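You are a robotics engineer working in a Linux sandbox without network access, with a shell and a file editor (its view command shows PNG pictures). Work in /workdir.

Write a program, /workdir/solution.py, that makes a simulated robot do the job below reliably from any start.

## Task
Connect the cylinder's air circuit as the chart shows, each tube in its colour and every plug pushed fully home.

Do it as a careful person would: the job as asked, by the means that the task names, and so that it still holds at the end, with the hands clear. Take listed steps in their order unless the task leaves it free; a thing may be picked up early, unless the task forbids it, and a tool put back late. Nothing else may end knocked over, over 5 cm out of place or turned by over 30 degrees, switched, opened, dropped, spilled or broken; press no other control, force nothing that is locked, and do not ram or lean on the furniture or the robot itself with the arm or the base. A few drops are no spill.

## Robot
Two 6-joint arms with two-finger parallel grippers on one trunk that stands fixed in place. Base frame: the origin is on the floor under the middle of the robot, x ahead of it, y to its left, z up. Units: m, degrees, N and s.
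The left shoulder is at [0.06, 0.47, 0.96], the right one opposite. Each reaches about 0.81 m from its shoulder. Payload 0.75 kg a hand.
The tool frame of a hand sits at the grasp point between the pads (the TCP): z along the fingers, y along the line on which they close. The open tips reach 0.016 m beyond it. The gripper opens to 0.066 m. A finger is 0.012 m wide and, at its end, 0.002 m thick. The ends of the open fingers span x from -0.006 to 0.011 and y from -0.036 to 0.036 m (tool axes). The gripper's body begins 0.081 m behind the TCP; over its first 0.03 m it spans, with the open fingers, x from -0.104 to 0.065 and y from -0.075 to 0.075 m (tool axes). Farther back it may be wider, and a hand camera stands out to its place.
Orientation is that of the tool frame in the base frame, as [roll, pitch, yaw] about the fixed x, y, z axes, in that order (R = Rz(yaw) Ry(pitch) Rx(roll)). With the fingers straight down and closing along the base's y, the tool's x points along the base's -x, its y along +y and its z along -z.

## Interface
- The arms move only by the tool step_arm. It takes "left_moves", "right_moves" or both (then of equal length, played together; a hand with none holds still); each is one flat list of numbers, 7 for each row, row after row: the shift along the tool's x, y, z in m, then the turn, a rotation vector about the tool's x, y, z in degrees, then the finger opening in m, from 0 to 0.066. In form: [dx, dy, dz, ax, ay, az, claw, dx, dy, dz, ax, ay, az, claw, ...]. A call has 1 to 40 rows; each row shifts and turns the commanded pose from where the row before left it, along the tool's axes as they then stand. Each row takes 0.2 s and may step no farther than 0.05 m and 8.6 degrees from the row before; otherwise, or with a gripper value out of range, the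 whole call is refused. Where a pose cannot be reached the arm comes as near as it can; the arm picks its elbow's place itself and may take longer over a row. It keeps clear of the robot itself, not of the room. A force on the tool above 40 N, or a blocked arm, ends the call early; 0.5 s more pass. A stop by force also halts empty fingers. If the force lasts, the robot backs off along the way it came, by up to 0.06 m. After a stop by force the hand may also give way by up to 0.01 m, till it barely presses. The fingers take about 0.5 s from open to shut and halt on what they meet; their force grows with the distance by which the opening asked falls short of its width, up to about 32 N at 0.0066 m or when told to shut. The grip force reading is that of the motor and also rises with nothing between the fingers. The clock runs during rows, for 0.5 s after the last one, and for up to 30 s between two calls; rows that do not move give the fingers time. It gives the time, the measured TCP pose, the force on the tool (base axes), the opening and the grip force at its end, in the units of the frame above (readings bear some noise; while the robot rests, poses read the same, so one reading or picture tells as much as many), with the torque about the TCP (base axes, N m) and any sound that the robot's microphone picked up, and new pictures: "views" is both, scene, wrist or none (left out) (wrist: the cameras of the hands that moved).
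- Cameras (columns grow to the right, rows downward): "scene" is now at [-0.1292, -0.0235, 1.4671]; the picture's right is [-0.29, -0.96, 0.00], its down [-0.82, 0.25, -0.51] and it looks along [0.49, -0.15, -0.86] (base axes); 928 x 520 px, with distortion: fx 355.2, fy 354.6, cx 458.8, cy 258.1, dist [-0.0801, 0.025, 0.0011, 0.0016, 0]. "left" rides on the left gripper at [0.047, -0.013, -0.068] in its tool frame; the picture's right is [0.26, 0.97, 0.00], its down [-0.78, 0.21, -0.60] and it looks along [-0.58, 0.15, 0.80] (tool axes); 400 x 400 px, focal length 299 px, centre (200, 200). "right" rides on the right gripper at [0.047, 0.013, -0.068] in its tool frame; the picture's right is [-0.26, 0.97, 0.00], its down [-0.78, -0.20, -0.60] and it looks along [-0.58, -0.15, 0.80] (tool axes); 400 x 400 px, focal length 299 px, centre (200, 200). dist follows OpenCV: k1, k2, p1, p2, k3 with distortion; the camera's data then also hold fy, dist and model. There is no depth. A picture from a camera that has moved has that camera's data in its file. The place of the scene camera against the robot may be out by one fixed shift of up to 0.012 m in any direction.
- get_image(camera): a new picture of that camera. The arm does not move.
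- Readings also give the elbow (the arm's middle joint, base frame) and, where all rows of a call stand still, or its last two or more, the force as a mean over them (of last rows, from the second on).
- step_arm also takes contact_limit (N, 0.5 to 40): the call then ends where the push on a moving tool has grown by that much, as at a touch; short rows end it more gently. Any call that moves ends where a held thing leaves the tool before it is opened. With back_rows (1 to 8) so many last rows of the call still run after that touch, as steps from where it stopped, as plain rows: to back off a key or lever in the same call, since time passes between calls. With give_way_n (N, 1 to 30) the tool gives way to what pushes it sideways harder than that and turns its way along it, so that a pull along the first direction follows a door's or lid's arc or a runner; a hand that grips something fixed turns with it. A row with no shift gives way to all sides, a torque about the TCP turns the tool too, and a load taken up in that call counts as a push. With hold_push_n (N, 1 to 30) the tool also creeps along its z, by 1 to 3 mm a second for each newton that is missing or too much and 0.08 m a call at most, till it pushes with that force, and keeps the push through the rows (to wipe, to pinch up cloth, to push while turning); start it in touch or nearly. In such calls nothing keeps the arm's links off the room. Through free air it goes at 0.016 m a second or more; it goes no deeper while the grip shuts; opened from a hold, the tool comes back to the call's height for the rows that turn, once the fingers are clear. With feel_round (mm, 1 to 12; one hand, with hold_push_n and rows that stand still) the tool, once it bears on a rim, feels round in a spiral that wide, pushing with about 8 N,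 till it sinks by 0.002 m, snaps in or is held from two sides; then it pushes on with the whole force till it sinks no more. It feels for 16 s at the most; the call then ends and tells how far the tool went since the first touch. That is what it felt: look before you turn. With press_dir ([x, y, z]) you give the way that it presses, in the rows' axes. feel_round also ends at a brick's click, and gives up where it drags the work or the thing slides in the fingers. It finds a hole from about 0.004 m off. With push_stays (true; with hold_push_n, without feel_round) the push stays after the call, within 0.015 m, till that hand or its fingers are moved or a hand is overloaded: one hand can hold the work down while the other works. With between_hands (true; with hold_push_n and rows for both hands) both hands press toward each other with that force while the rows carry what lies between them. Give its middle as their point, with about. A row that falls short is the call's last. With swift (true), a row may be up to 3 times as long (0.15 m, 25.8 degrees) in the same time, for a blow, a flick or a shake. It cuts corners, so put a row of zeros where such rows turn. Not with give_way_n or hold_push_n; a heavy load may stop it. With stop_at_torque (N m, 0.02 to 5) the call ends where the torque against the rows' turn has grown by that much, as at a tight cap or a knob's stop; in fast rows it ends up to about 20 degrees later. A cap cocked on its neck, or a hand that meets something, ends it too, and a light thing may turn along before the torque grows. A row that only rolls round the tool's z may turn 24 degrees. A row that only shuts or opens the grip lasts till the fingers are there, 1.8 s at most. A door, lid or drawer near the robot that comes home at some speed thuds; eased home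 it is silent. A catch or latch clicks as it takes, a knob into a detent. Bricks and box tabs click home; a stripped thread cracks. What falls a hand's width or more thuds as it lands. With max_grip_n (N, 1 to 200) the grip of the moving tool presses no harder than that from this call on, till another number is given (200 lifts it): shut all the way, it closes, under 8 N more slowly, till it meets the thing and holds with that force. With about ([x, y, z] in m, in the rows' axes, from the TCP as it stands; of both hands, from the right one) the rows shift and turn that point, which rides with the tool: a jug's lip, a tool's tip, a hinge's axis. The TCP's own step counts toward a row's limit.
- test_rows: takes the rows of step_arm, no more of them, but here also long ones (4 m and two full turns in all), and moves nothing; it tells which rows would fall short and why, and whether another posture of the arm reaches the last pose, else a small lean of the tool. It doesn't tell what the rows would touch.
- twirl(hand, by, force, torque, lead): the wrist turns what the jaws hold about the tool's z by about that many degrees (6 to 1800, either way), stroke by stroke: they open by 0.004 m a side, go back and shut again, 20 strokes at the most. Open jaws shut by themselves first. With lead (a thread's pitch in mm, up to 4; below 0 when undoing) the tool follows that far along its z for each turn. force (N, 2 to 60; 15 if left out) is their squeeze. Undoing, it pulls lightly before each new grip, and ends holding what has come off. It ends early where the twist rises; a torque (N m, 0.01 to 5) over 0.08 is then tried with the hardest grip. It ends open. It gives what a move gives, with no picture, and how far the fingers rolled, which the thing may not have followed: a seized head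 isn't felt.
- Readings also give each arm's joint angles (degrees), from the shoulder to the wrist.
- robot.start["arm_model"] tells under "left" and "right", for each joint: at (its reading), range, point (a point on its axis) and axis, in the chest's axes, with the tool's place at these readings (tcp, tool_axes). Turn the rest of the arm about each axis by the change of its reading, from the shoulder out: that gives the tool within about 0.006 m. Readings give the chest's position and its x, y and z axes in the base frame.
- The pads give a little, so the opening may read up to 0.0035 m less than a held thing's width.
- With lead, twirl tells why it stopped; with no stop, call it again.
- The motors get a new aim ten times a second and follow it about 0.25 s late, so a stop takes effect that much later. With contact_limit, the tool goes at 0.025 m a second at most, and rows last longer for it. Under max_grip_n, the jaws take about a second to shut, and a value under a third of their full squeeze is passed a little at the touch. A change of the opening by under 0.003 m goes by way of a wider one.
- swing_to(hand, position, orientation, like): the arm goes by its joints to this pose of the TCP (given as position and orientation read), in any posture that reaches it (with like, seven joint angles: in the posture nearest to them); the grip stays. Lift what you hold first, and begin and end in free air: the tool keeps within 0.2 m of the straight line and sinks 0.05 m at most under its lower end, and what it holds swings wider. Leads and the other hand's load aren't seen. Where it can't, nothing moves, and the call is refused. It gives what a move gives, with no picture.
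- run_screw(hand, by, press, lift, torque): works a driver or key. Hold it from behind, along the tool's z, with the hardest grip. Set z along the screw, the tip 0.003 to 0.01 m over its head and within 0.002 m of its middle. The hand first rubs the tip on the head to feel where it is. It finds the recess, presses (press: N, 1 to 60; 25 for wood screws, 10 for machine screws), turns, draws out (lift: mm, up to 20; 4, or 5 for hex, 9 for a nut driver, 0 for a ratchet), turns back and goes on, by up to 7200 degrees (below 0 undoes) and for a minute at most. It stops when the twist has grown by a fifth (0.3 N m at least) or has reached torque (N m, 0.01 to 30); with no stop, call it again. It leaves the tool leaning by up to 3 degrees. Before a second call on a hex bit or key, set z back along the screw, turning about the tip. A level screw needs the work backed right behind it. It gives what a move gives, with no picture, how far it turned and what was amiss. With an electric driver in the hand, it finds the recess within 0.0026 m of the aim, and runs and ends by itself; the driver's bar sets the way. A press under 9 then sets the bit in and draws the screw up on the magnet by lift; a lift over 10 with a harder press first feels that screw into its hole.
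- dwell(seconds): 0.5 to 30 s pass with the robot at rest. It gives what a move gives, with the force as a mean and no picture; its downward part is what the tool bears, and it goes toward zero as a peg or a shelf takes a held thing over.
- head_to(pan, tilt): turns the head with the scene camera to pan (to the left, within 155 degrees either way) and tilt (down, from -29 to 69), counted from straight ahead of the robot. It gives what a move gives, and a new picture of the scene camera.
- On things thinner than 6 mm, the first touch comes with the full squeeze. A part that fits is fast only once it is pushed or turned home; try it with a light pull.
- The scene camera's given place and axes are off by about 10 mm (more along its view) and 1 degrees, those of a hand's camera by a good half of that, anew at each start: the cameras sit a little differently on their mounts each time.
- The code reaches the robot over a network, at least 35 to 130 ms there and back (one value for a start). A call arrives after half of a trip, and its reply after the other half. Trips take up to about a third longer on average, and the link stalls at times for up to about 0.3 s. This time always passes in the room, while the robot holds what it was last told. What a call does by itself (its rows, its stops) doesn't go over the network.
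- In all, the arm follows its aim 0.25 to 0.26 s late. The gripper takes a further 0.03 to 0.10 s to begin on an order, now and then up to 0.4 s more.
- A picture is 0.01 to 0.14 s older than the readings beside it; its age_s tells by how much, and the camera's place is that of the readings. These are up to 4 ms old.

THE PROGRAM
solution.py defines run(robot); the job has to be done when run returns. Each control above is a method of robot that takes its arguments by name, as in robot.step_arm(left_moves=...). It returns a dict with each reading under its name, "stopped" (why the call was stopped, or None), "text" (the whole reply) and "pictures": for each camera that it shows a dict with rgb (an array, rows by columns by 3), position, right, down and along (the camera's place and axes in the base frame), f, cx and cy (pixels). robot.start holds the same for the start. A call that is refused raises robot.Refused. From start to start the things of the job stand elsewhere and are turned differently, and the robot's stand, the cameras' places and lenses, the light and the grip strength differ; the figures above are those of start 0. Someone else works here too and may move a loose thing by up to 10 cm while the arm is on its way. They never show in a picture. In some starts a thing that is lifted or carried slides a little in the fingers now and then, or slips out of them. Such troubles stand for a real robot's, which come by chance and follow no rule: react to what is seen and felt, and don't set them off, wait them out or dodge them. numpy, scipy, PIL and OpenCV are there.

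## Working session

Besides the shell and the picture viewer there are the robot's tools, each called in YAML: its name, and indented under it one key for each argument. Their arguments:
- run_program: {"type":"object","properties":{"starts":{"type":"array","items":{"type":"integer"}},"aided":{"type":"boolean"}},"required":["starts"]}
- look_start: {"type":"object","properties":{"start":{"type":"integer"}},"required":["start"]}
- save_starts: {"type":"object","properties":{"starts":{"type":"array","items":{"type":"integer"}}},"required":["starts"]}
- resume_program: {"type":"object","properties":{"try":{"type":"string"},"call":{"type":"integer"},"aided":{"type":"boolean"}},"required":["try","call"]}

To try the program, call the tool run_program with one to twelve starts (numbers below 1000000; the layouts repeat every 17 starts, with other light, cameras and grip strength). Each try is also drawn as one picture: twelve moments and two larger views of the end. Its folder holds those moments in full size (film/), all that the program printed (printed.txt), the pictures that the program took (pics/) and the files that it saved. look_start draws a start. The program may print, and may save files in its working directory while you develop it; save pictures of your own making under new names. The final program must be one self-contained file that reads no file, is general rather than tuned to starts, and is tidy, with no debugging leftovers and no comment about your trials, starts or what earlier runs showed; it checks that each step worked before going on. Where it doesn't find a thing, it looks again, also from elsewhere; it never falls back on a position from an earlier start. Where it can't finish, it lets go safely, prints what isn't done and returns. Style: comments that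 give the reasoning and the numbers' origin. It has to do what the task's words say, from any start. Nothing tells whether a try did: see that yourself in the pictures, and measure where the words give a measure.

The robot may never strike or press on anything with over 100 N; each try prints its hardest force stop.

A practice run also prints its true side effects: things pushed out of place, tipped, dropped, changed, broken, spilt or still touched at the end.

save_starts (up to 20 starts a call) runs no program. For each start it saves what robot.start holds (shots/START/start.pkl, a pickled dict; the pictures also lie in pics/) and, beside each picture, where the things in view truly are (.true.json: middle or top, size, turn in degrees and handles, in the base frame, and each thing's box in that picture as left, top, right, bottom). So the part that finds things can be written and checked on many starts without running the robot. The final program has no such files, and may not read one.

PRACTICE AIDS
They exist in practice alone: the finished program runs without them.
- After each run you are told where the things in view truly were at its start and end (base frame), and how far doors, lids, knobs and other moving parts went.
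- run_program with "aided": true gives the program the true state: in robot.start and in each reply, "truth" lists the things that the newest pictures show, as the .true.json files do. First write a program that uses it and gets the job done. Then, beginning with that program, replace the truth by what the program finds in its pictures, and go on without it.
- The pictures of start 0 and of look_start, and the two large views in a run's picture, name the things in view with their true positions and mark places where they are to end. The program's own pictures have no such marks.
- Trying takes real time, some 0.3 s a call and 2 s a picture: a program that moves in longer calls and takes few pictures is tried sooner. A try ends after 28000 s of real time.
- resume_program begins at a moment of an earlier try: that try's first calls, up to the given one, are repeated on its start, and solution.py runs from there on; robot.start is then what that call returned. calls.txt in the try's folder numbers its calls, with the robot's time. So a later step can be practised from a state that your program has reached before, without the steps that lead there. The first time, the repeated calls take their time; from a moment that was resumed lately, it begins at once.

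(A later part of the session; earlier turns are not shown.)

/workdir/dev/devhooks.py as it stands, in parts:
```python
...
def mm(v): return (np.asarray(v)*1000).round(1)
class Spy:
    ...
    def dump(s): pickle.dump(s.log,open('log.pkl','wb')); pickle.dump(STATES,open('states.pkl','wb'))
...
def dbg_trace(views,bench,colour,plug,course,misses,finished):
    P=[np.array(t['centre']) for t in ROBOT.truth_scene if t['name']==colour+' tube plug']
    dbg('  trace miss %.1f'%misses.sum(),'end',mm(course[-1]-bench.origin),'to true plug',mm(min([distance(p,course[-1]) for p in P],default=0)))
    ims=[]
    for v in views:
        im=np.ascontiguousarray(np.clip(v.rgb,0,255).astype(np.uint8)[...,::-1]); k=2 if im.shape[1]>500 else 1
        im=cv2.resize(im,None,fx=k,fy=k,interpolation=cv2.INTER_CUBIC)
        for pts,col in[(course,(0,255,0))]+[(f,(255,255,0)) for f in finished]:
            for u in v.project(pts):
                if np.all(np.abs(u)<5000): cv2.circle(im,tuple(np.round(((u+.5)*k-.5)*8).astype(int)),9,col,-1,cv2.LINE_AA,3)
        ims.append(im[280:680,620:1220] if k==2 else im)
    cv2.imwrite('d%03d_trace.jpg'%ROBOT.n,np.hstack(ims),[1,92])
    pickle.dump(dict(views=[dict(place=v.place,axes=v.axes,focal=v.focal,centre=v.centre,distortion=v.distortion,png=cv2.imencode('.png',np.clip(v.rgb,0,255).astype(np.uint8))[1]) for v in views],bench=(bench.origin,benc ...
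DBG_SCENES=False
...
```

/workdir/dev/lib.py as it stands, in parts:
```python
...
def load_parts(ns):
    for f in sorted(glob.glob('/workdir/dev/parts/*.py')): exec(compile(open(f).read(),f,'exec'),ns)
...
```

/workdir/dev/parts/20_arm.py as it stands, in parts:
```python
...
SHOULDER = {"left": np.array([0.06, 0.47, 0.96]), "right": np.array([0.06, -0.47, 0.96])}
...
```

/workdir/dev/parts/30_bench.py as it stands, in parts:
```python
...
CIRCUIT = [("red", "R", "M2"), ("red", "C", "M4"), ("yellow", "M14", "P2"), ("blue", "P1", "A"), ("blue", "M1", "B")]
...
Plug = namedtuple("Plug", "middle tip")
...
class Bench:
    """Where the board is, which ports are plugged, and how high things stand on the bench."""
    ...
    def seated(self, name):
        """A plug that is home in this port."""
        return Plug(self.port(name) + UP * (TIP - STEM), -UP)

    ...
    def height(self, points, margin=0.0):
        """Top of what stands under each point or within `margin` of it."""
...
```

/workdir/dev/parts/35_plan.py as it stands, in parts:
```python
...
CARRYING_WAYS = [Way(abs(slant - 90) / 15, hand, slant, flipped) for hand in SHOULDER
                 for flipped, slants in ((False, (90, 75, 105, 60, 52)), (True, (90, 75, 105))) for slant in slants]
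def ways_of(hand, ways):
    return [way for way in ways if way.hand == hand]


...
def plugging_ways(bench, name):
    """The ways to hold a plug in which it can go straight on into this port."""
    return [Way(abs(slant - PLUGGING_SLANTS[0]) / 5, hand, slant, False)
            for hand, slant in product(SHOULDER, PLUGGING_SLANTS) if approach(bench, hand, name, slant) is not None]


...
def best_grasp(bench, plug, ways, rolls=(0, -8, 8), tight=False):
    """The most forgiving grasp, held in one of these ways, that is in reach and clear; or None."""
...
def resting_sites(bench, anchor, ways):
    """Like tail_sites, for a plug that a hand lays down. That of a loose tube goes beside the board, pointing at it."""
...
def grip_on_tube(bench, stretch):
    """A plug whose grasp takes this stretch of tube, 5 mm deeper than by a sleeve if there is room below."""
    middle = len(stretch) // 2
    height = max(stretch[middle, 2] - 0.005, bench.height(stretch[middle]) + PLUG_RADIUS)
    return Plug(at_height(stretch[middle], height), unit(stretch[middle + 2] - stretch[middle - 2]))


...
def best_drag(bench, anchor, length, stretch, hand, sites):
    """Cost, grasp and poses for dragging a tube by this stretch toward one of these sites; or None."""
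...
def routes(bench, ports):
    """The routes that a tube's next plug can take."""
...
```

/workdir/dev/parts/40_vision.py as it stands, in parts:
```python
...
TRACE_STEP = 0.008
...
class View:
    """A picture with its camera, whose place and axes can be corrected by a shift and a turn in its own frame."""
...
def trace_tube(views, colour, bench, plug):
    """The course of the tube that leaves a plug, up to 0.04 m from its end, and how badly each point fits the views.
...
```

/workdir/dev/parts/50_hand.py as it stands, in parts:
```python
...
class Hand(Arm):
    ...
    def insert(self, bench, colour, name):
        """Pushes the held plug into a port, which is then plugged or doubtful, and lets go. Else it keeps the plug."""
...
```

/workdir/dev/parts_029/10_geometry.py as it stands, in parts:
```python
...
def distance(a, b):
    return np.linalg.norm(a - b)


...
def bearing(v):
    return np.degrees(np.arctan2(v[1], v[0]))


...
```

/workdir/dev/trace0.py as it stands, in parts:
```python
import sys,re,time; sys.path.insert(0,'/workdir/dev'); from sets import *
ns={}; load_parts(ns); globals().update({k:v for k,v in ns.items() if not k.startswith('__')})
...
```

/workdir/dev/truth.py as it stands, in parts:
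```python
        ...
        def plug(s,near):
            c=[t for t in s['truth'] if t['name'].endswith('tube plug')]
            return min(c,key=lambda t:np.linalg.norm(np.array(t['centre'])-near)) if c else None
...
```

run_program:
  starts: [114,129,120,132]
  aided: true

```text
start 114: the program ran to its end; ended at 2134 s after 1160 calls; force stops 2, the hardest at 49 N; side effects: none; picture: runs/031_start114/film.png
truly, at the start (base frame, m): blue air tube middle [0.266, 0.315, 0.743]; blue tube plug middle [0.292, 0.206, 0.746], turned 27.0 degrees; blue tube plug middle [0.338, 0.229, 0.746], turned 27.0 degrees; blue air tube middle [0.455, -0.367, 0.743]; blue tube plug middle [0.472, -0.256, 0.746], turned -22.0 degrees; blue tube plug middle [0.52, -0.276, 0.746], turned -22.0 degrees; yellow air tube middle [0.263, -0.383, 0.743]; yellow tube plug middle [0.271, -0.271, 0.746], turned -17.0 degrees; yellow tube plug middle [0.321, -0.286, 0.746], turned -17.0 degrees; red air tube middle [0.528, 0.34, 0.743]; red tube plug middle [0.488, 0.236, 0.746], turned -8.0 degrees; red tube plug middle [0.539, 0.229, 0.746], turned -8.0 degrees; red air tube middle [0.42, 0.312, 0.743]; red tube plug middle [0.395, 0.203, 0.746], turned 0.0 degrees; red tube plug middle [0.447, 0.203, 0.746], turned 0.0 degrees; circuit chart middle [0.705, -0.016, 0.873], turned -84.0 degrees
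truly, at the end (base frame, m): blue air tube middle [0.382, -0.192, 0.799]; blue tube plug middle [0.316, -0.14, 0.769], turned 133.0 degrees; blue tube plug middle [0.355, -0.138, 0.799], turned 135.0 degrees; blue air tube middle [0.383, 0.09, 0.798]; blue tube plug middle [0.346, 0.09, 0.799], turned -38.0 degrees; blue tube plug middle [0.431, 0.07, 0.799], turned 136.0 degrees; yellow air tube middle [0.356, -0.016, 0.816]; yellow tube plug middle [0.431, 0.028, 0.799], turned -121.0 degrees; yellow tube plug middle [0.381, -0.074, 0.799], turned -86.0 degrees; red air tube middle [0.442, -0.046, 0.806]; red tube plug middle [0.521, -0.005, 0.799], turned 157.0 degrees; red tube plug middle [0.407, -0.116, 0.8], turned 121.0 degrees; red air tube middle [0.445, -0.134, 0.814]; red tube plug middle [0.407, -0.162, 0.799], turned -92.0 degrees; red tube plug middle [0.521, -0.125, 0.799], turned -7.0 degrees
Not done: the blue tube between M1 and B.

start 129: the program ran to its end; ended at 2993 s after 1576 calls; force stops 0; side effects: none; picture: runs/031_start129/film.png
truly, at the start (base frame, m): blue air tube middle [0.463, 0.429, 0.743]; blue tube plug middle [0.394, 0.341, 0.746], turned -25.0 degrees; blue tube plug middle [0.441, 0.319, 0.746], turned -25.0 degrees; blue air tube middle [0.61, -0.325, 0.743]; blue tube plug middle [0.582, -0.216, 0.746], turned 1.0 degrees; blue tube plug middle [0.634, -0.215, 0.746], turned 1.0 degrees; yellow air tube middle [0.503, -0.306, 0.743]; yellow tube plug middle [0.457, -0.204, 0.746], turned 11.0 degrees; yellow tube plug middle [0.508, -0.195, 0.746], turned 11.0 degrees; red air tube middle [0.703, 0.443, 0.743]; red tube plug middle [0.632, 0.356, 0.746], turned -26.0 degrees;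 red tube plug middle [0.678, 0.333, 0.746], turned -26.0 degrees; red air tube middle [0.547, 0.441, 0.743]; red tube plug middle [0.521, 0.332, 0.746], turned 0.0 degrees; red tube plug middle [0.573, 0.332, 0.746], turned 0.0 degrees
truly, at the end (base frame, m): blue air tube middle [0.439, 0.047, 0.8]; blue tube plug middle [0.446, 0.14, 0.799], turned -137.0 degrees; blue tube plug middle [0.455, -0.038, 0.799], turned -151.0 degrees; blue air tube middle [0.392, 0.216, 0.786]; blue tube plug middle [0.263, 0.227, 0.69], turned -11.0 degrees; blue tube plug middle [0.531, 0.17, 0.8], turned 174.0 degrees; yellow air tube middle [0.55, 0.216, 0.799]; yellow tube plug middle [0.525, 0.306, 0.747], turned 108.0 degrees; yellow tube plug middle [0.531, 0.128, 0.8], turned -169.0 degrees; red air tube middle [0.693, 0.213, 0.771]; red tube plug middle [0.621, 0.095, 0.799], turned -162.0 degrees; red tube plug middle [0.771, 0.374, 0.747], turned -170.0 degrees; red air tube middle [0.579, -0.08, 0.802]; red tube plug middle [0.507, -0.062, 0.799], turned 106.0 degrees; red tube plug middle [0.621, -0.025, 0.799], turned 59.0 degrees
Not done: the red tube between C and M4.
Not done: the yellow tube between M14 and P2.
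Not done: the blue tube between P1 and A.

start 120: the program ran to its end; ended at 2744 s after 1620 calls; force stops 0; side effects: none; picture: runs/031_start120/film.png
truly, at the start (base frame, m): blue air tube middle [0.417, 0.315, 0.743]; blue tube plug middle [0.346, 0.229, 0.746], turned -26.0 degrees; blue tube plug middle [0.392, 0.206, 0.746], turned -26.0 degrees; blue air tube middle [0.665, -0.395, 0.743]; blue tube plug middle [0.656, -0.283, 0.746], turned -9.0 degrees; blue tube plug middle [0.707, -0.291, 0.746], turned -9.0 degrees; yellow air tube middle [0.574, -0.368, 0.743]; yellow tube plug middle [0.494, -0.289, 0.746], turned 32.0 degrees; yellow tube plug middle [0.538, -0.262, 0.746], turned 32.0 degrees; red air tube middle [0.662, 0.316, 0.743]; red tube plug middle [0.605, 0.22, 0.746], turned -17.0 degrees; red tube plug middle [0.655, 0.204, 0.746], turned -17.0 degrees; red air tube middle [0.511, 0.36, 0.743]; red tube plug middle [0.497, 0.249, 0.746], turned 6.0 degrees; red tube plug middle [0.549, 0.255, 0.746], turned 6.0 degrees
truly, at the end (base frame, m): blue air tube middle [0.533, 0.125, 0.811]; blue tube plug middle [0.531, 0.07, 0.799], turned 145.0 degrees; blue tube plug middle [0.446, 0.091, 0.799], turned -46.0 degrees; blue air tube middle [0.506, -0.054, 0.846]; blue tube plug middle [0.455, -0.138, 0.799], turned 68.0 degrees; blue tube plug middle [0.446, 0.04, 0.799], turned -150.0 degrees; yellow air tube middle [0.479, -0.166, 0.805]; yellow tube plug middle [0.481, -0.074, 0.8], turned 102.0 degrees; yellow tube plug middle [0.46, -0.318, 0.748], turned 148.0 degrees; red air tube middle [0.573, -0.017, 0.807]; red tube plug middle [0.621, -0.005, 0.799], turned 155.0 degrees; red tube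 plug middle [0.507, -0.116, 0.799], turned -47.0 degrees; red air tube middle [0.524, -0.225, 0.785]; red tube plug middle [0.621, -0.125, 0.799], turned 56.0 degrees; red tube plug middle [0.406, -0.248, 0.747], turned 51.0 degrees
Not done: the red tube between R and M2.
Not done: the yellow tube between M14 and P2.

start 132: the program ran to its end; ended at 2082 s after 1151 calls; force stops 0; side effects: none; picture: runs/031_start132/film.png
truly, at the start (base frame, m): blue air tube middle [0.397, 0.308, 0.743]; blue tube plug middle [0.377, 0.199, 0.746], turned 2.0 degrees; blue tube plug middle [0.428, 0.201, 0.746], turned 5.0 degrees; blue air tube middle [0.594, -0.437, 0.743]; blue tube plug middle [0.609, -0.326, 0.746], turned -21.0 degrees; blue tube plug middle [0.658, -0.345, 0.746], turned -21.0 degrees; yellow air tube middle [0.404, -0.419, 0.743]; yellow tube plug middle [0.413, -0.308, 0.746], turned -18.0 degrees; yellow tube plug middle [0.463, -0.324, 0.746], turned -18.0 degrees; red air tube middle [0.563, 0.292, 0.743]; red tube plug middle [0.602, 0.187, 0.746], turned 34.0 degrees; red tube plug middle [0.645, 0.216, 0.746], turned 34.0 degrees; red air tube middle [0.476, 0.253, 0.743]; red tube plug middle [0.485, 0.141, 0.746], turned 16.0 degrees; red tube plug middle [0.534, 0.157, 0.746], turned 19.0 degrees
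truly, at the end (base frame, m): blue air tube middle [0.509, 0.065, 0.794]; blue tube plug middle [0.446, 0.04, 0.799], turned 24.0 degrees; blue tube plug middle [0.531, 0.02, 0.799], turned 175.0 degrees; blue air tube middle [0.473, -0.113, 0.822]; blue tube plug middle [0.446, -0.01, 0.799], turned -114.0 degrees; blue tube plug middle [0.455, -0.188, 0.799], turned 78.0 degrees; yellow air tube middle [0.493, -0.108, 0.81]; yellow tube plug middle [0.531, -0.022, 0.799], turned 156.0 degrees; yellow tube plug middle [0.481, -0.124, 0.8], turned 52.0 degrees; red air tube middle [0.535, -0.067, 0.791]; red tube plug middle [0.485, 0.029, 0.768], turned 137.0 degrees; red tube plug middle [0.507, -0.166, 0.799], turned 19.0 degrees; red air tube middle [0.557, -0.226, 0.793]; red tube plug middle [0.621, -0.175, 0.799], turned -111.0 degrees; red tube plug middle [0.507, -0.212, 0.8], turned -118.0 degrees
Not done: the red tube between C and M4.
```

```bash
cd /workdir; python3 dev/seq.py 031; grep -c EXC runs/031*/dbg.txt
```

```text
114 hSR pXM2@104 pSM2 pSC pXM4@193 l+ pSM4 pXM14@257 pn l+ pSM14 d+ d? d+ p? pXP2@458 l+ pSP2 pXP1@548 hSP1 pXA@633 l+ pSA pXM1@708 l+ pSM1 pXB@792 d?*2 d+ l? l^ d0P! R?*2 pXR@972 pSR pSM2 d^! d+ p^
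120 hSR pXM2@112 p0 p? l0 p0 l?*2 l+ pSM2 pSC pXM4@487 l+ p+*2 pSM4 pSM14 pXP2@753 d+P R? d+ p+ d+*5 l+ l^*2 l+*2 pSP1 pXA@1427 l+ pSA pSM1 pXB@1563 pSB
129 hSR pXM2@99 pSM2 l0 pSC pXM4@201 l?*3 p?*2 l- l? ln l? p? hSP2 pXM14@570 d+*2 d? p?*2 d? l? p? d? d+*2 pXP1@1016 hSP1 d?*3 p? d? l? d?*5 p+*2 p? l? l+ pSB pXM1@1527 pSM1
132 hXR@34 pSR pXM2@176 d+ pSM2 hSM4 pXC@333 p?*3 l? d? p? d? d0 l? d? l- pXM14@665 h+ pSM14 pXP2@747 pSP2 pXP1@797 pSP1 pXA@853 d^ d+ pSA pXM1@994 pSM1 pXB@1051 p+ pSB
[('R?', 3), ('d+', 17), ('d0', 2), ('d?', 18), ('d^', 2), ('h+', 1), ('hS', 7), ('hX', 1), ('l+', 12), ('l-', 2), ('l0', 2), ('l?', 13), ('l^', 3), ('ln', 1), ('p+', 6), ('p0', 2), ('p?', 14), ('pS', 29), ('pX', 27), ('p^', 1), ('pn', 1)]
runs/031_start114/dbg.txt:0
runs/031_start120/dbg.txt:0
runs/031_start129/dbg.txt:0
runs/031_start132/dbg.txt:0
```

```bash
cd /workdir; show(){ grep -v "shift\|  near\|  held\|chart\|loose" runs/031_start$1/dbg.txt | awk -v a=$2 -v b=$3 '$1>=a && $1<=b' | cut -c1-170; }; show 129 201 245; echo; show 120 753 830 | grep -v "scene "; echo; show 132 333 560 | grep -v "scene \|round"; cat > /tmp/tr.py <<'E'
import cv2,numpy as np,glob,re,sys
def near(run,n,tag):
    fs=sorted((abs(int(re.search(r'/d(\d+)_',f).group(1))-n),f) for f in glob.glob('/workdir/runs/%s/d*_%s.jpg'%(run,tag)))
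    if not fs or fs[0][0]>30: return np.zeros((400,400,3),np.uint8)
    im=cv2.imread(fs[0][1]); return im[100:500,260:660] if im.shape[0]==520 else im
rows=[]
for a in sys.argv[2:]:
    s,n,tag,m=a.split(':'); run='%s_start%s'%(sys.argv[1],s); t=near(run,int(n),'trace')
    t=np.pad(t,((0,0),(0,1400-t.shape[1]),(0,0))); rows.append(np.hstack([t,near(run,int(m),tag)]))
cv2.imwrite('/tmp/m.png',np.vstack(rows))
E
```

```text
201 scene red 0.0 (60,375) 110; 13.6 (206,-64) 70; 30.3 (118,-105) -19;
201 MOVE red plug in left M4 0.0 ('left', 55, False, 0, 0, 0, 0.026, 0.003) [ 60.  375.1 -44.7] None
203   grasp ('left', 58, False, 0, 0, 0, 0.026, 0.003)
209   down [-1.2  0.2  1.5] [-8.9  4.4  7.3]
213 DROP M4 [230.  314.4  61.3]
219 scene red 0.0 (299,348) 90; 13.1 (206,-64) 70; 29.9 (118,-105) -19;
221 scene red 0.0 (229,-138) -40; 8.1 (247,9) -30; 11.0 (204,-145) 70; 0.0 (196,-229) -100; 0.4 (245,122) 110; 24.4 (184,197) -140;
231   round [-0.4 -0.3  0.3] [-0.   0.4 -0.1] 0.65
238   round [-0.7 -7.9 -5.9] [ 0.4 -0.2 -1.3] 0.64
238   trace miss 0.5 end [295.1 301.2 -43.9] to true plug 44.4
238 MOVE red lay down right M4 49.2 ('right', 105, False, 0, 24, 0.0255, 0.014, 0) [ 196.7 -229.4  -44.7] None
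244 scene red 0.0 (299,348) 90; 13.7 (206,-64) 70; 29.5 (118,-105) -19;

753 MOVE yellow plug in right P2 1.2 ('right', 61, False, 0, 0, 0, 0.026, 0.003) [ -14.7 -311.   -44.7] None
755   grasp ('right', 55, False, 10, 0, 0, 0.026, 0.003)
760   down [-1.6 -1.1  0.8] [-4.1 -2.1  3.2]
764 DROP P2 [ 62.3 113.2  69.9]
791   round [9.6 8.  2. ] [-0.8  1.6  0.7] 0.54
798   round [  2.2  -3.7 -12.5] [1.3 0.6 0.1] 0.62
798   trace miss 5.9 end [ 26.  -11.8  60.5] to true plug 58.9
798   option 21 right miss 0.7 room 34 cost 22.2
798 MOVE yellow drag left P2 22.2 ('right', 60, False, -20, 0, 0, 0.026, 0.003) [ 91.4 -61.  -22.8] None
802   stretch [-10.1  -5.2  -6.6] 0.39
809   down [ 1.5 -0.2  0.9] [-5.6 -4.   3.3]
810   shut 0.0019
811   dragged 0.0022 [  2.3 -18.  -26.2] [ -3.5 -10.2 -17.4]
813   dragged 0.0024 [  5.2 -15.7 -25.1] [ -5.2 -17.2 -17. ]
815    heard: pop
815   dragged 0.0019 [-1.3  0.8 -2.3] [ 5.8  6.  -0.8]
822 RECHECK M2 [Way(cost=0.0, hand='right', slant=55, flipped=False)]

333 MOVE red plug in right C 2.2 ('right', 66, False, 0, 0, 0, 0.026, 0.003) [  51.8 -292.8  -44.7] None
335   grasp ('right', 66, False, 0, 0, 0, 0.026, 0.003)
341   down [ 0.5 -0.2  0.6] [ 2.2 -0.5  0.5]
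345 DROP C [-41.7 216.1 107.4]
346    heard: thud
379   trace miss 0.6 end [-24.5 131.6   3.6] to true plug 42.1
379 MOVE red plug in right C 30.6 ('right', 61, False, 28, 0, 0, 0.026, 0.003) [ 158.8 -177.3  -44.7] None
404   trace miss 1.2 end [-22.7 132.5   7.6] to true plug 43.3
404 MOVE red plug in right C 19.1 ('right', 64, False, 10, 8, 0, 0.026, 0.003) [  96.9 -178.2  -44.7] None
429   trace miss 0.4 end [-22.7 131.6  -1.7] to true plug 37.8
429 MOVE red plug in right C 18.4 ('right', 52, False, 20, 0, 0, 0.026, 0.003) [ 254.7 -172.8  -44.7] None
454   trace miss 0.9 end [-10.1 124.5   4.6] to true plug 40.0
454 MOVE red lay down right C 28.0 ('right', 90, True, 0, -24, 0.0255, 0.014, 0.002) [ 197.4 -148.9  -44.7] None
479   trace miss 0.7 end [-25.1 130.   14.5] to true plug 50.7
479   option 15 right miss 0.1 room 46 cost 23.7
479   option 18 right miss 0.1 room 45 cost 19.9
479 MOVE red drag right C 19.9 ('right', 60, False, 0, 0, 0, 0.026, 0.003) [ 92.9  31.8 -21.1] None
506   trace miss 0.7 end [-16.2 126.4  12.5] to true plug 46.8
506   option 15 right miss 0.1 room 46 cost 21.5
506 MOVE red plug in right C 15.0 ('right', 55, False, 0, 0, 0, 0.026, 0.003) [ 168.1 -251.   -44.7] None
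531   trace miss 1.0 end [-24.1 136.    1.3] to true plug 38.5
531   option 15 right miss 0.1 room 45 cost 23.5
531 MOVE red drag right C 23.5 ('right', 52, False, -20, 0, 0, 0.026, 0.003) [ 87.   18.9 -23.2] None
558   trace miss 0.9 end [-24.1 133.7   5.4] to true plug 42.1
558   option 15 right miss 0.0 room 47 cost 21.3
558 MOVE red drag right C 21.3 ('right', 52, False, 10, 0, 0, 0.026, 0.003) [ 86.5  19.3 -22. ] None
```

```bash
cd /workdir; cat > dev/tr.py <<'E'
import sys,re,time; sys.path.insert(0,'/workdir/dev'); from lib import *
ns={}; load_parts(ns); globals().update({k:v for k,v in ns.items() if not k.startswith('__')})
ns['dbg']=lambda *a:None; ns['dbg_pic']=lambda *a:None; ns['mm']=mm
def load(f):
    d=pickle.load(open(f,'rb')); V=[]
    for v in d['views']:
        a=v['axes']; V.append(View(dict(rgb=cv2.imdecode(v['png'],1),position=v['place'],right=a[:,0],down=a[:,1],along=a[:,2],f=v['focal'][0],fy=v['focal'][1],cx=v['centre'][0]+.5,cy=v['centre'][1]+.5,dist=v['distortion'])))
    bench=Bench(*d['bench']); plug=Plug(*d['plug'])
    anchor=next((n for n in bench.plugged if distance(bench.seated(n).middle,plug.middle)<1e-4),None)
    ports=next(t[1:] for t in CIRCUIT if (anchor in t[1:] if anchor else t[0]==d['colour'] and not set(t[1:])&bench.plugged))
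    c='/tmp/cache_'+f.replace('/','_')
    if not os.path.exists(c):
        pickle.dump((trace_tube(V,d['colour'],bench,plug),[trace_tube(V,k,bench,bench.seated(a))[0] for k,a,b in CIRCUIT if {a,b}<=bench.plugged]),open(c,'wb'))
    (course,misses),fin=pickle.load(open(c,'rb'))
    return dict(V=V,bench=bench,plug=plug,anchor=anchor,ports=ports,course=course,misses=misses,fin=fin,colour=d['colour'],truth=d['truth'])
def case(s,n,run='031'): return load('runs/%s_start%d/t%04d.pkl'%(run,s,n))
E
python3 - <<'E'
import sys; sys.path.insert(0,'/workdir/dev'); from tr import *
for s,n in ((129,238),(132,379),(120,798)):
    c=case(s,n); b=c['bench']; co=c['course']; print(s,n,c['anchor'],b.origin)
    route=sorted(routes(b,c['ports']))[0]; sites=resting_sites(b,c['anchor'],plugging_ways(b,route.port)); print([(round(k,1),round(bearing(p.tip))) for k,p in sites])
    for i in range(15,len(co)-3,3):
        g=grip_on_tube(b,co[i-3:i+4]); room=np.linalg.norm(np.concatenate([co[:i-5],co[i+6:],*c['fin']])-co[i],axis=1).min()
        print(i,mm(co[i]-b.origin).round(),'pitch %d'%np.degrees(np.arcsin(g.tip[2])),'above %d'%(1000*(co[i,2]-b.height(co[i],0.015))),'room %d'%(room*1000),[(sum(best_grasp(b,g,[w],rolls=(0,)) is not None for w in ways_of(h,CARRYING_WAYS)),best_drag(b,c['anchor'],i*TRACE_STEP,co[i-3:i+4],h,sites) is not None) for h in SHOULDER])
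E
python3 /tmp/tr.py 031 132:479:stretchA:483 120:798:dragged:814 129:238:scene_red:219
```

```text
129 238 C [0.48245446 0.02895093 0.791     ]
[(np.float64(1.6), 120), (np.float64(2.3), 110), (np.float64(3.9), 100), (np.float64(4.0), 130), (np.float64(6.4), 90), (np.float64(8.4), 80), (np.float64(9.7), 70), (np.float64(11.2), -110)]
15 [190. 135.  -4.] pitch -45 above 47 room 47 [(0, False), (0, False)]
18 [189. 153. -20.] pitch -36 above 31 room 46 [(4, False), (0, False)]
21 [185. 172. -33.] pitch -24 above 1 room 44 [(0, False), (0, False)]
24 [188. 195. -38.] pitch -5 above 12 room 46 [(0, False), (0, False)]
27 [203. 212. -39.] pitch 0 above 11 room 44 [(0, False), (0, False)]
30 [224. 225. -39.] pitch -4 above 12 room 46 [(0, False), (0, False)]
33 [242. 240. -43.] pitch -5 above 8 room 47 [(0, False), (0, False)]
36 [260. 256. -44.] pitch -3 above 7 room 47 [(0, False), (0, False)]
39 [276. 273. -46.] pitch -5 above 1 room 47 [(0, False), (0, False)]
132 379 M4 [ 0.48325806 -0.12199502  0.791     ]
[(np.float64(0.0), -90), (np.float64(0.0), -100), (np.float64(0.1), -110), (np.float64(0.1), -80), (np.float64(0.4), -70), (np.float64(1.8), -60), (np.float64(3.1), -120), (np.float64(3.7), -50), (np.float64(6.5), -40)]
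15 [ 82.  19. -12.] pitch -26 above 23 room 46 [(0, False), (1, True)]
18 [ 98.  36. -18.] pitch -9 above -5 room 46 [(0, False), (0, False)]
21 [108.  57. -20.] pitch -2 above -7 room 42 [(0, False), (0, False)]
24 [110.  81. -21.] pitch 0 above -8 room 45 [(0, False), (0, False)]
27 [ 95.  97. -17.] pitch 25 above 18 room 42 [(0, False), (0, False)]
30 [ 76. 106.  -5.] pitch 22 above 8 room 45 [(0, False), (0, False)]
33 [ 54. 111.   1.] pitch 11 above 0 room 47 [(0, False), (0, False)]
36 [ 30. 116.   4.] pitch 6 above 4 room 47 [(0, False), (0, False)]
39 [  7. 122.   5.] pitch 1 above 18 room 47 [(0, False), (0, False)]
120 798 M14 [ 0.48226601 -0.07144559  0.791     ]
[(np.float64(1.0), -100), (np.float64(1.3), -90), (np.float64(1.8), -80), (np.float64(3.1), -70), (np.float64(3.7), -110), (np.float64(5.1), -60), (np.float64(6.5), 100), (np.float64(6.6), -50), (np.float64(7.4), 110), (np.float64(7.9), 90), (np.float64(8.6), -40), (np.float64(9.6), 80)]
15 [ 51. -64.  -9.] pitch -2 above 3 room 39 [(0, False), (0, False)]
18 [ 73. -71. -13.] pitch -19 above 22 room 31 [(0, False), (0, False)]
21 [ 94. -65. -22.] pitch -18 above 13 room 40 [(0, False), (0, False)]
24 [109. -49. -30.] pitch -8 above -16 room 40 [(0, False), (0, False)]
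27 [108. -27. -24.] pitch 39 above -10 room 40 [(0, False), (0, False)]
30 [ 96. -20.  -5.] pitch 45 above 29 room 40 [(0, False), (0, False)]
33 [ 78. -19.  11.] pitch 44 above 46 room 46 [(0, False), (0, False)]
36 [ 61. -16.  28.] pitch 42 above 62 room 36 [(0, False), (0, False)]
39 [ 44. -13.  43.] pitch 40 above 56 room 22 [(0, False), (0, False)]
```

View /tmp/m.png

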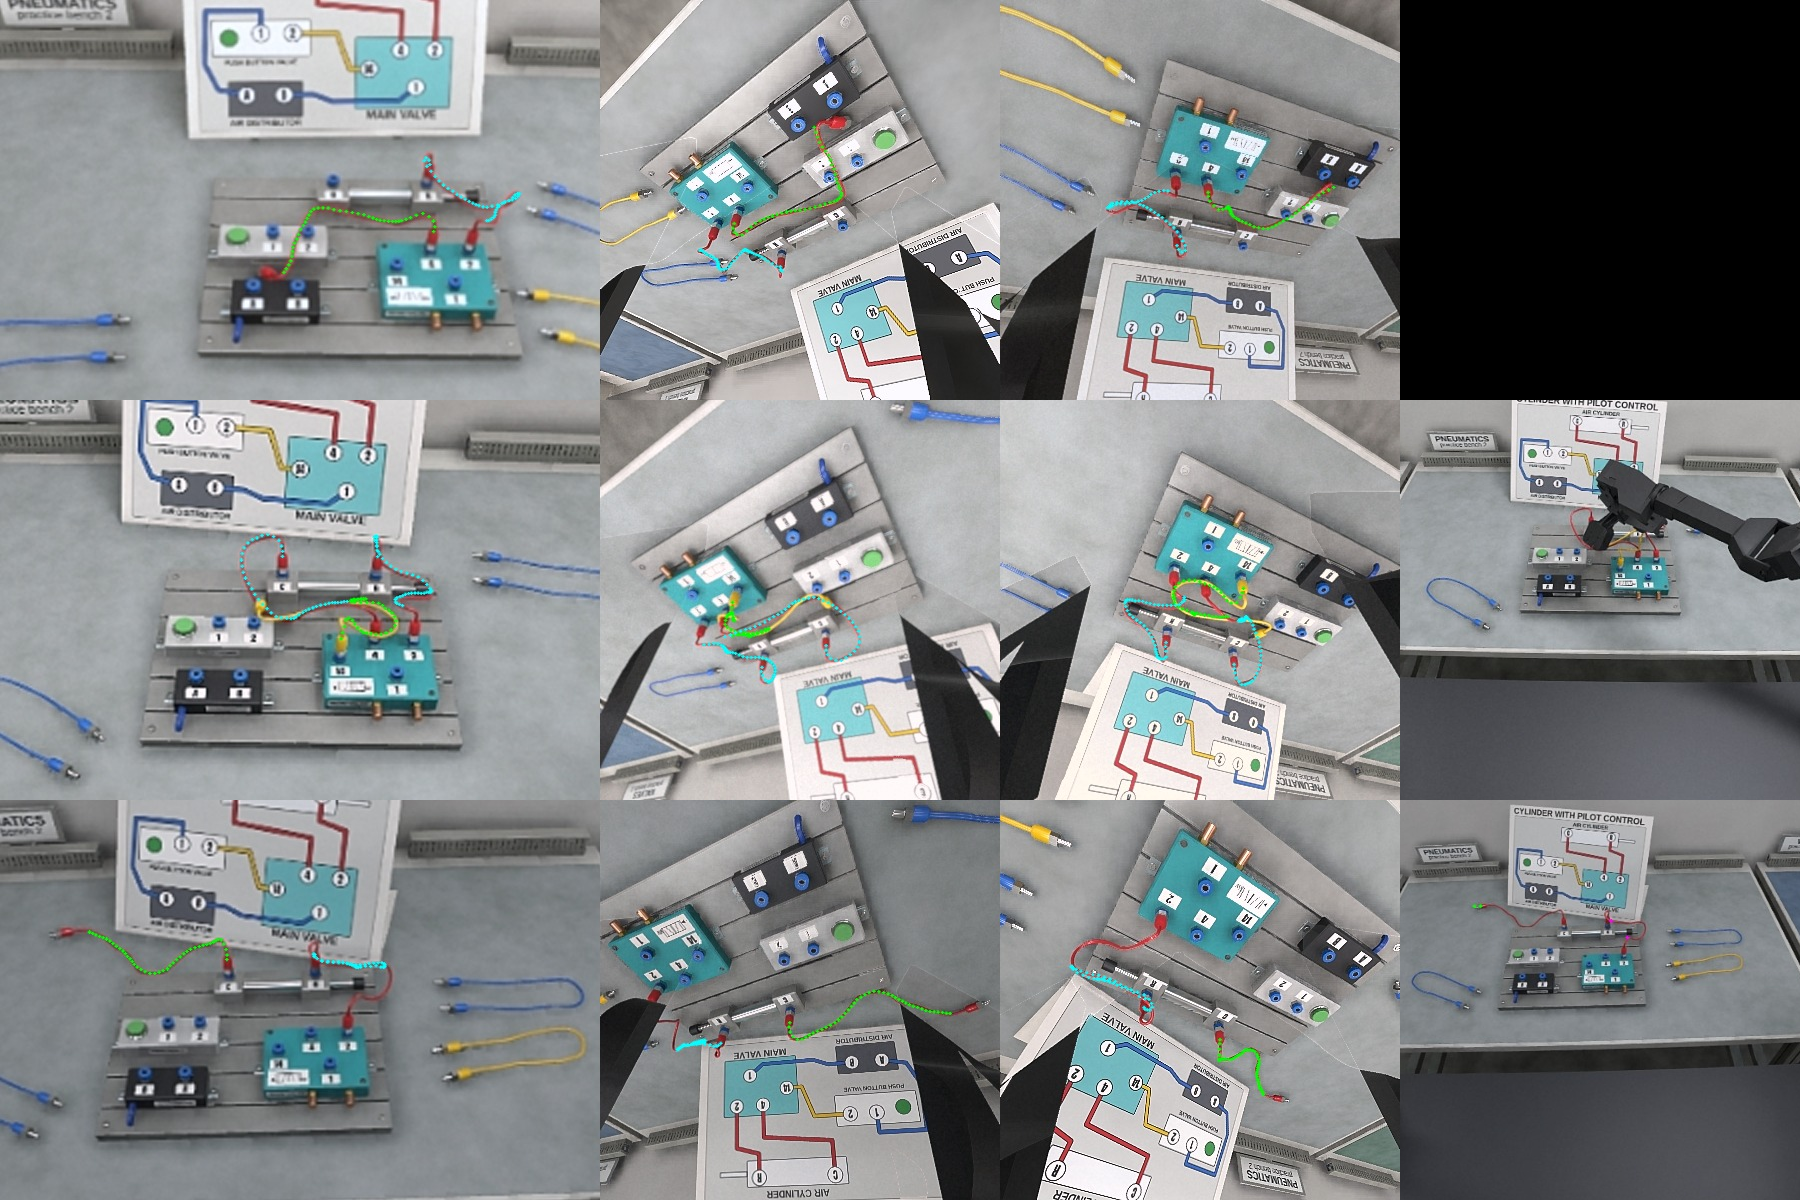

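```bash
cd /workdir && ls dev dev/parts dev/exp && wc -l dev/parts/*.py && cat dev/build.sh && cat dev/parts/10_geometry.py
```

```text
dev:
ba0.py
ba1.py
base0.py
build.sh
devhooks.py
edit.py
exp
ins.py
lib.py
mont.py
names.py
parts
parts_024
parts_026
parts_028
parts_029
plot.py
portset.py
pushes.py
seq.py
sets.py
tails.py
tr.py
trace0.py
truth.py

dev/exp:
body.py
data.py
drop.py
mech.py
rock.py

dev/parts:
10_geometry.py
20_arm.py
30_bench.py
35_plan.py
40_vision.py
50_hand.py
60_job.py
    76 dev/parts/10_geometry.py
   275 dev/parts/20_arm.py
   138 dev/parts/30_bench.py
   245 dev/parts/35_plan.py
   469 dev/parts/40_vision.py
   486 dev/parts/50_hand.py
   326 dev/parts/60_job.py
  2015 total
#!/bin/bash
# build.sh dev [experiment.py] | build.sh
cd /workdir/dev
if [ -n "$1" ]; then cat parts/*.py devhooks.py $2 > ../solution.py; else cat parts/*.py | grep -v '#D$' > ../solution.py; fi
python3 -m py_compile ../solution.py
"""Connects the cylinder's air circuit: five tubes, each plug pushed into its port until it snaps.

The scene camera finds the board, the chart and the loose plugs. Neither it nor the arms' readings are exact
enough for a 6 mm bore. So a hand's camera measures each plug before and after the grasp, the plug is steered to
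its port in that same camera's pictures, and the last millimetre is found by feel.

A tube's first plug is carried so that its other plug comes to lie where it can be grasped well. A plug that lies
badly for the arm that reaches its port is first handed over in mid-air, or laid down elsewhere. After each step
the bench is looked at anew, and what has not worked is tried in another way.

Units are m, degrees and N, in the base frame unless stated. Costs have no unit; they only rank choices.
"""

from collections import namedtuple
from itertools import product

import cv2
import numpy as np
from scipy.optimize import least_squares
from scipy.spatial.transform import Rotation

# ---------------------------------------------------------------------------------------------------- Geometry

UP = np.array([0.0, 0.0, 1.0])
NO_TURN = np.eye(3)


def unit(v):
    return v / np.linalg.norm(v, axis=-1, keepdims=True)


def distance(a, b):
    return np.linalg.norm(a - b)


def rot_y(degrees):
    c, s = np.cos(np.radians(degrees)), np.sin(np.radians(degrees))
    return np.array([[c, 0, s], [0, 1, 0], [-s, 0, c]])


def rot_z(degrees):
    c, s = np.cos(np.radians(degrees)), np.sin(np.radians(degrees))
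    return np.array([[c, -s, 0], [s, c, 0], [0, 0, 1]])


def rot_about(vector):
    """Rotation matrix of a rotation vector in radians."""
    return cv2.Rodrigues(np.asarray(vector, float))[0]


def rot_vector(matrix):
    """Rotation vector, in radians, of a rotation matrix."""
    return cv2.Rodrigues(matrix)[0].ravel()


def bearing(v):
    return np.degrees(np.arctan2(v[1], v[0]))


def heading(degrees):
    return rot_z(degrees)[:, 0]


def at_height(point, height):
    return np.r_[point[:2], height]


def angle_between(a, b):
    return np.degrees(np.arccos(np.clip(unit(a) @ unit(b), -1, 1)))


def leaning(azimuth, lean):
    """Tool axes with the fingers leaning from straight down toward an azimuth, camera underneath."""
    return rot_z(azimuth) @ rot_y(180 - lean)
```

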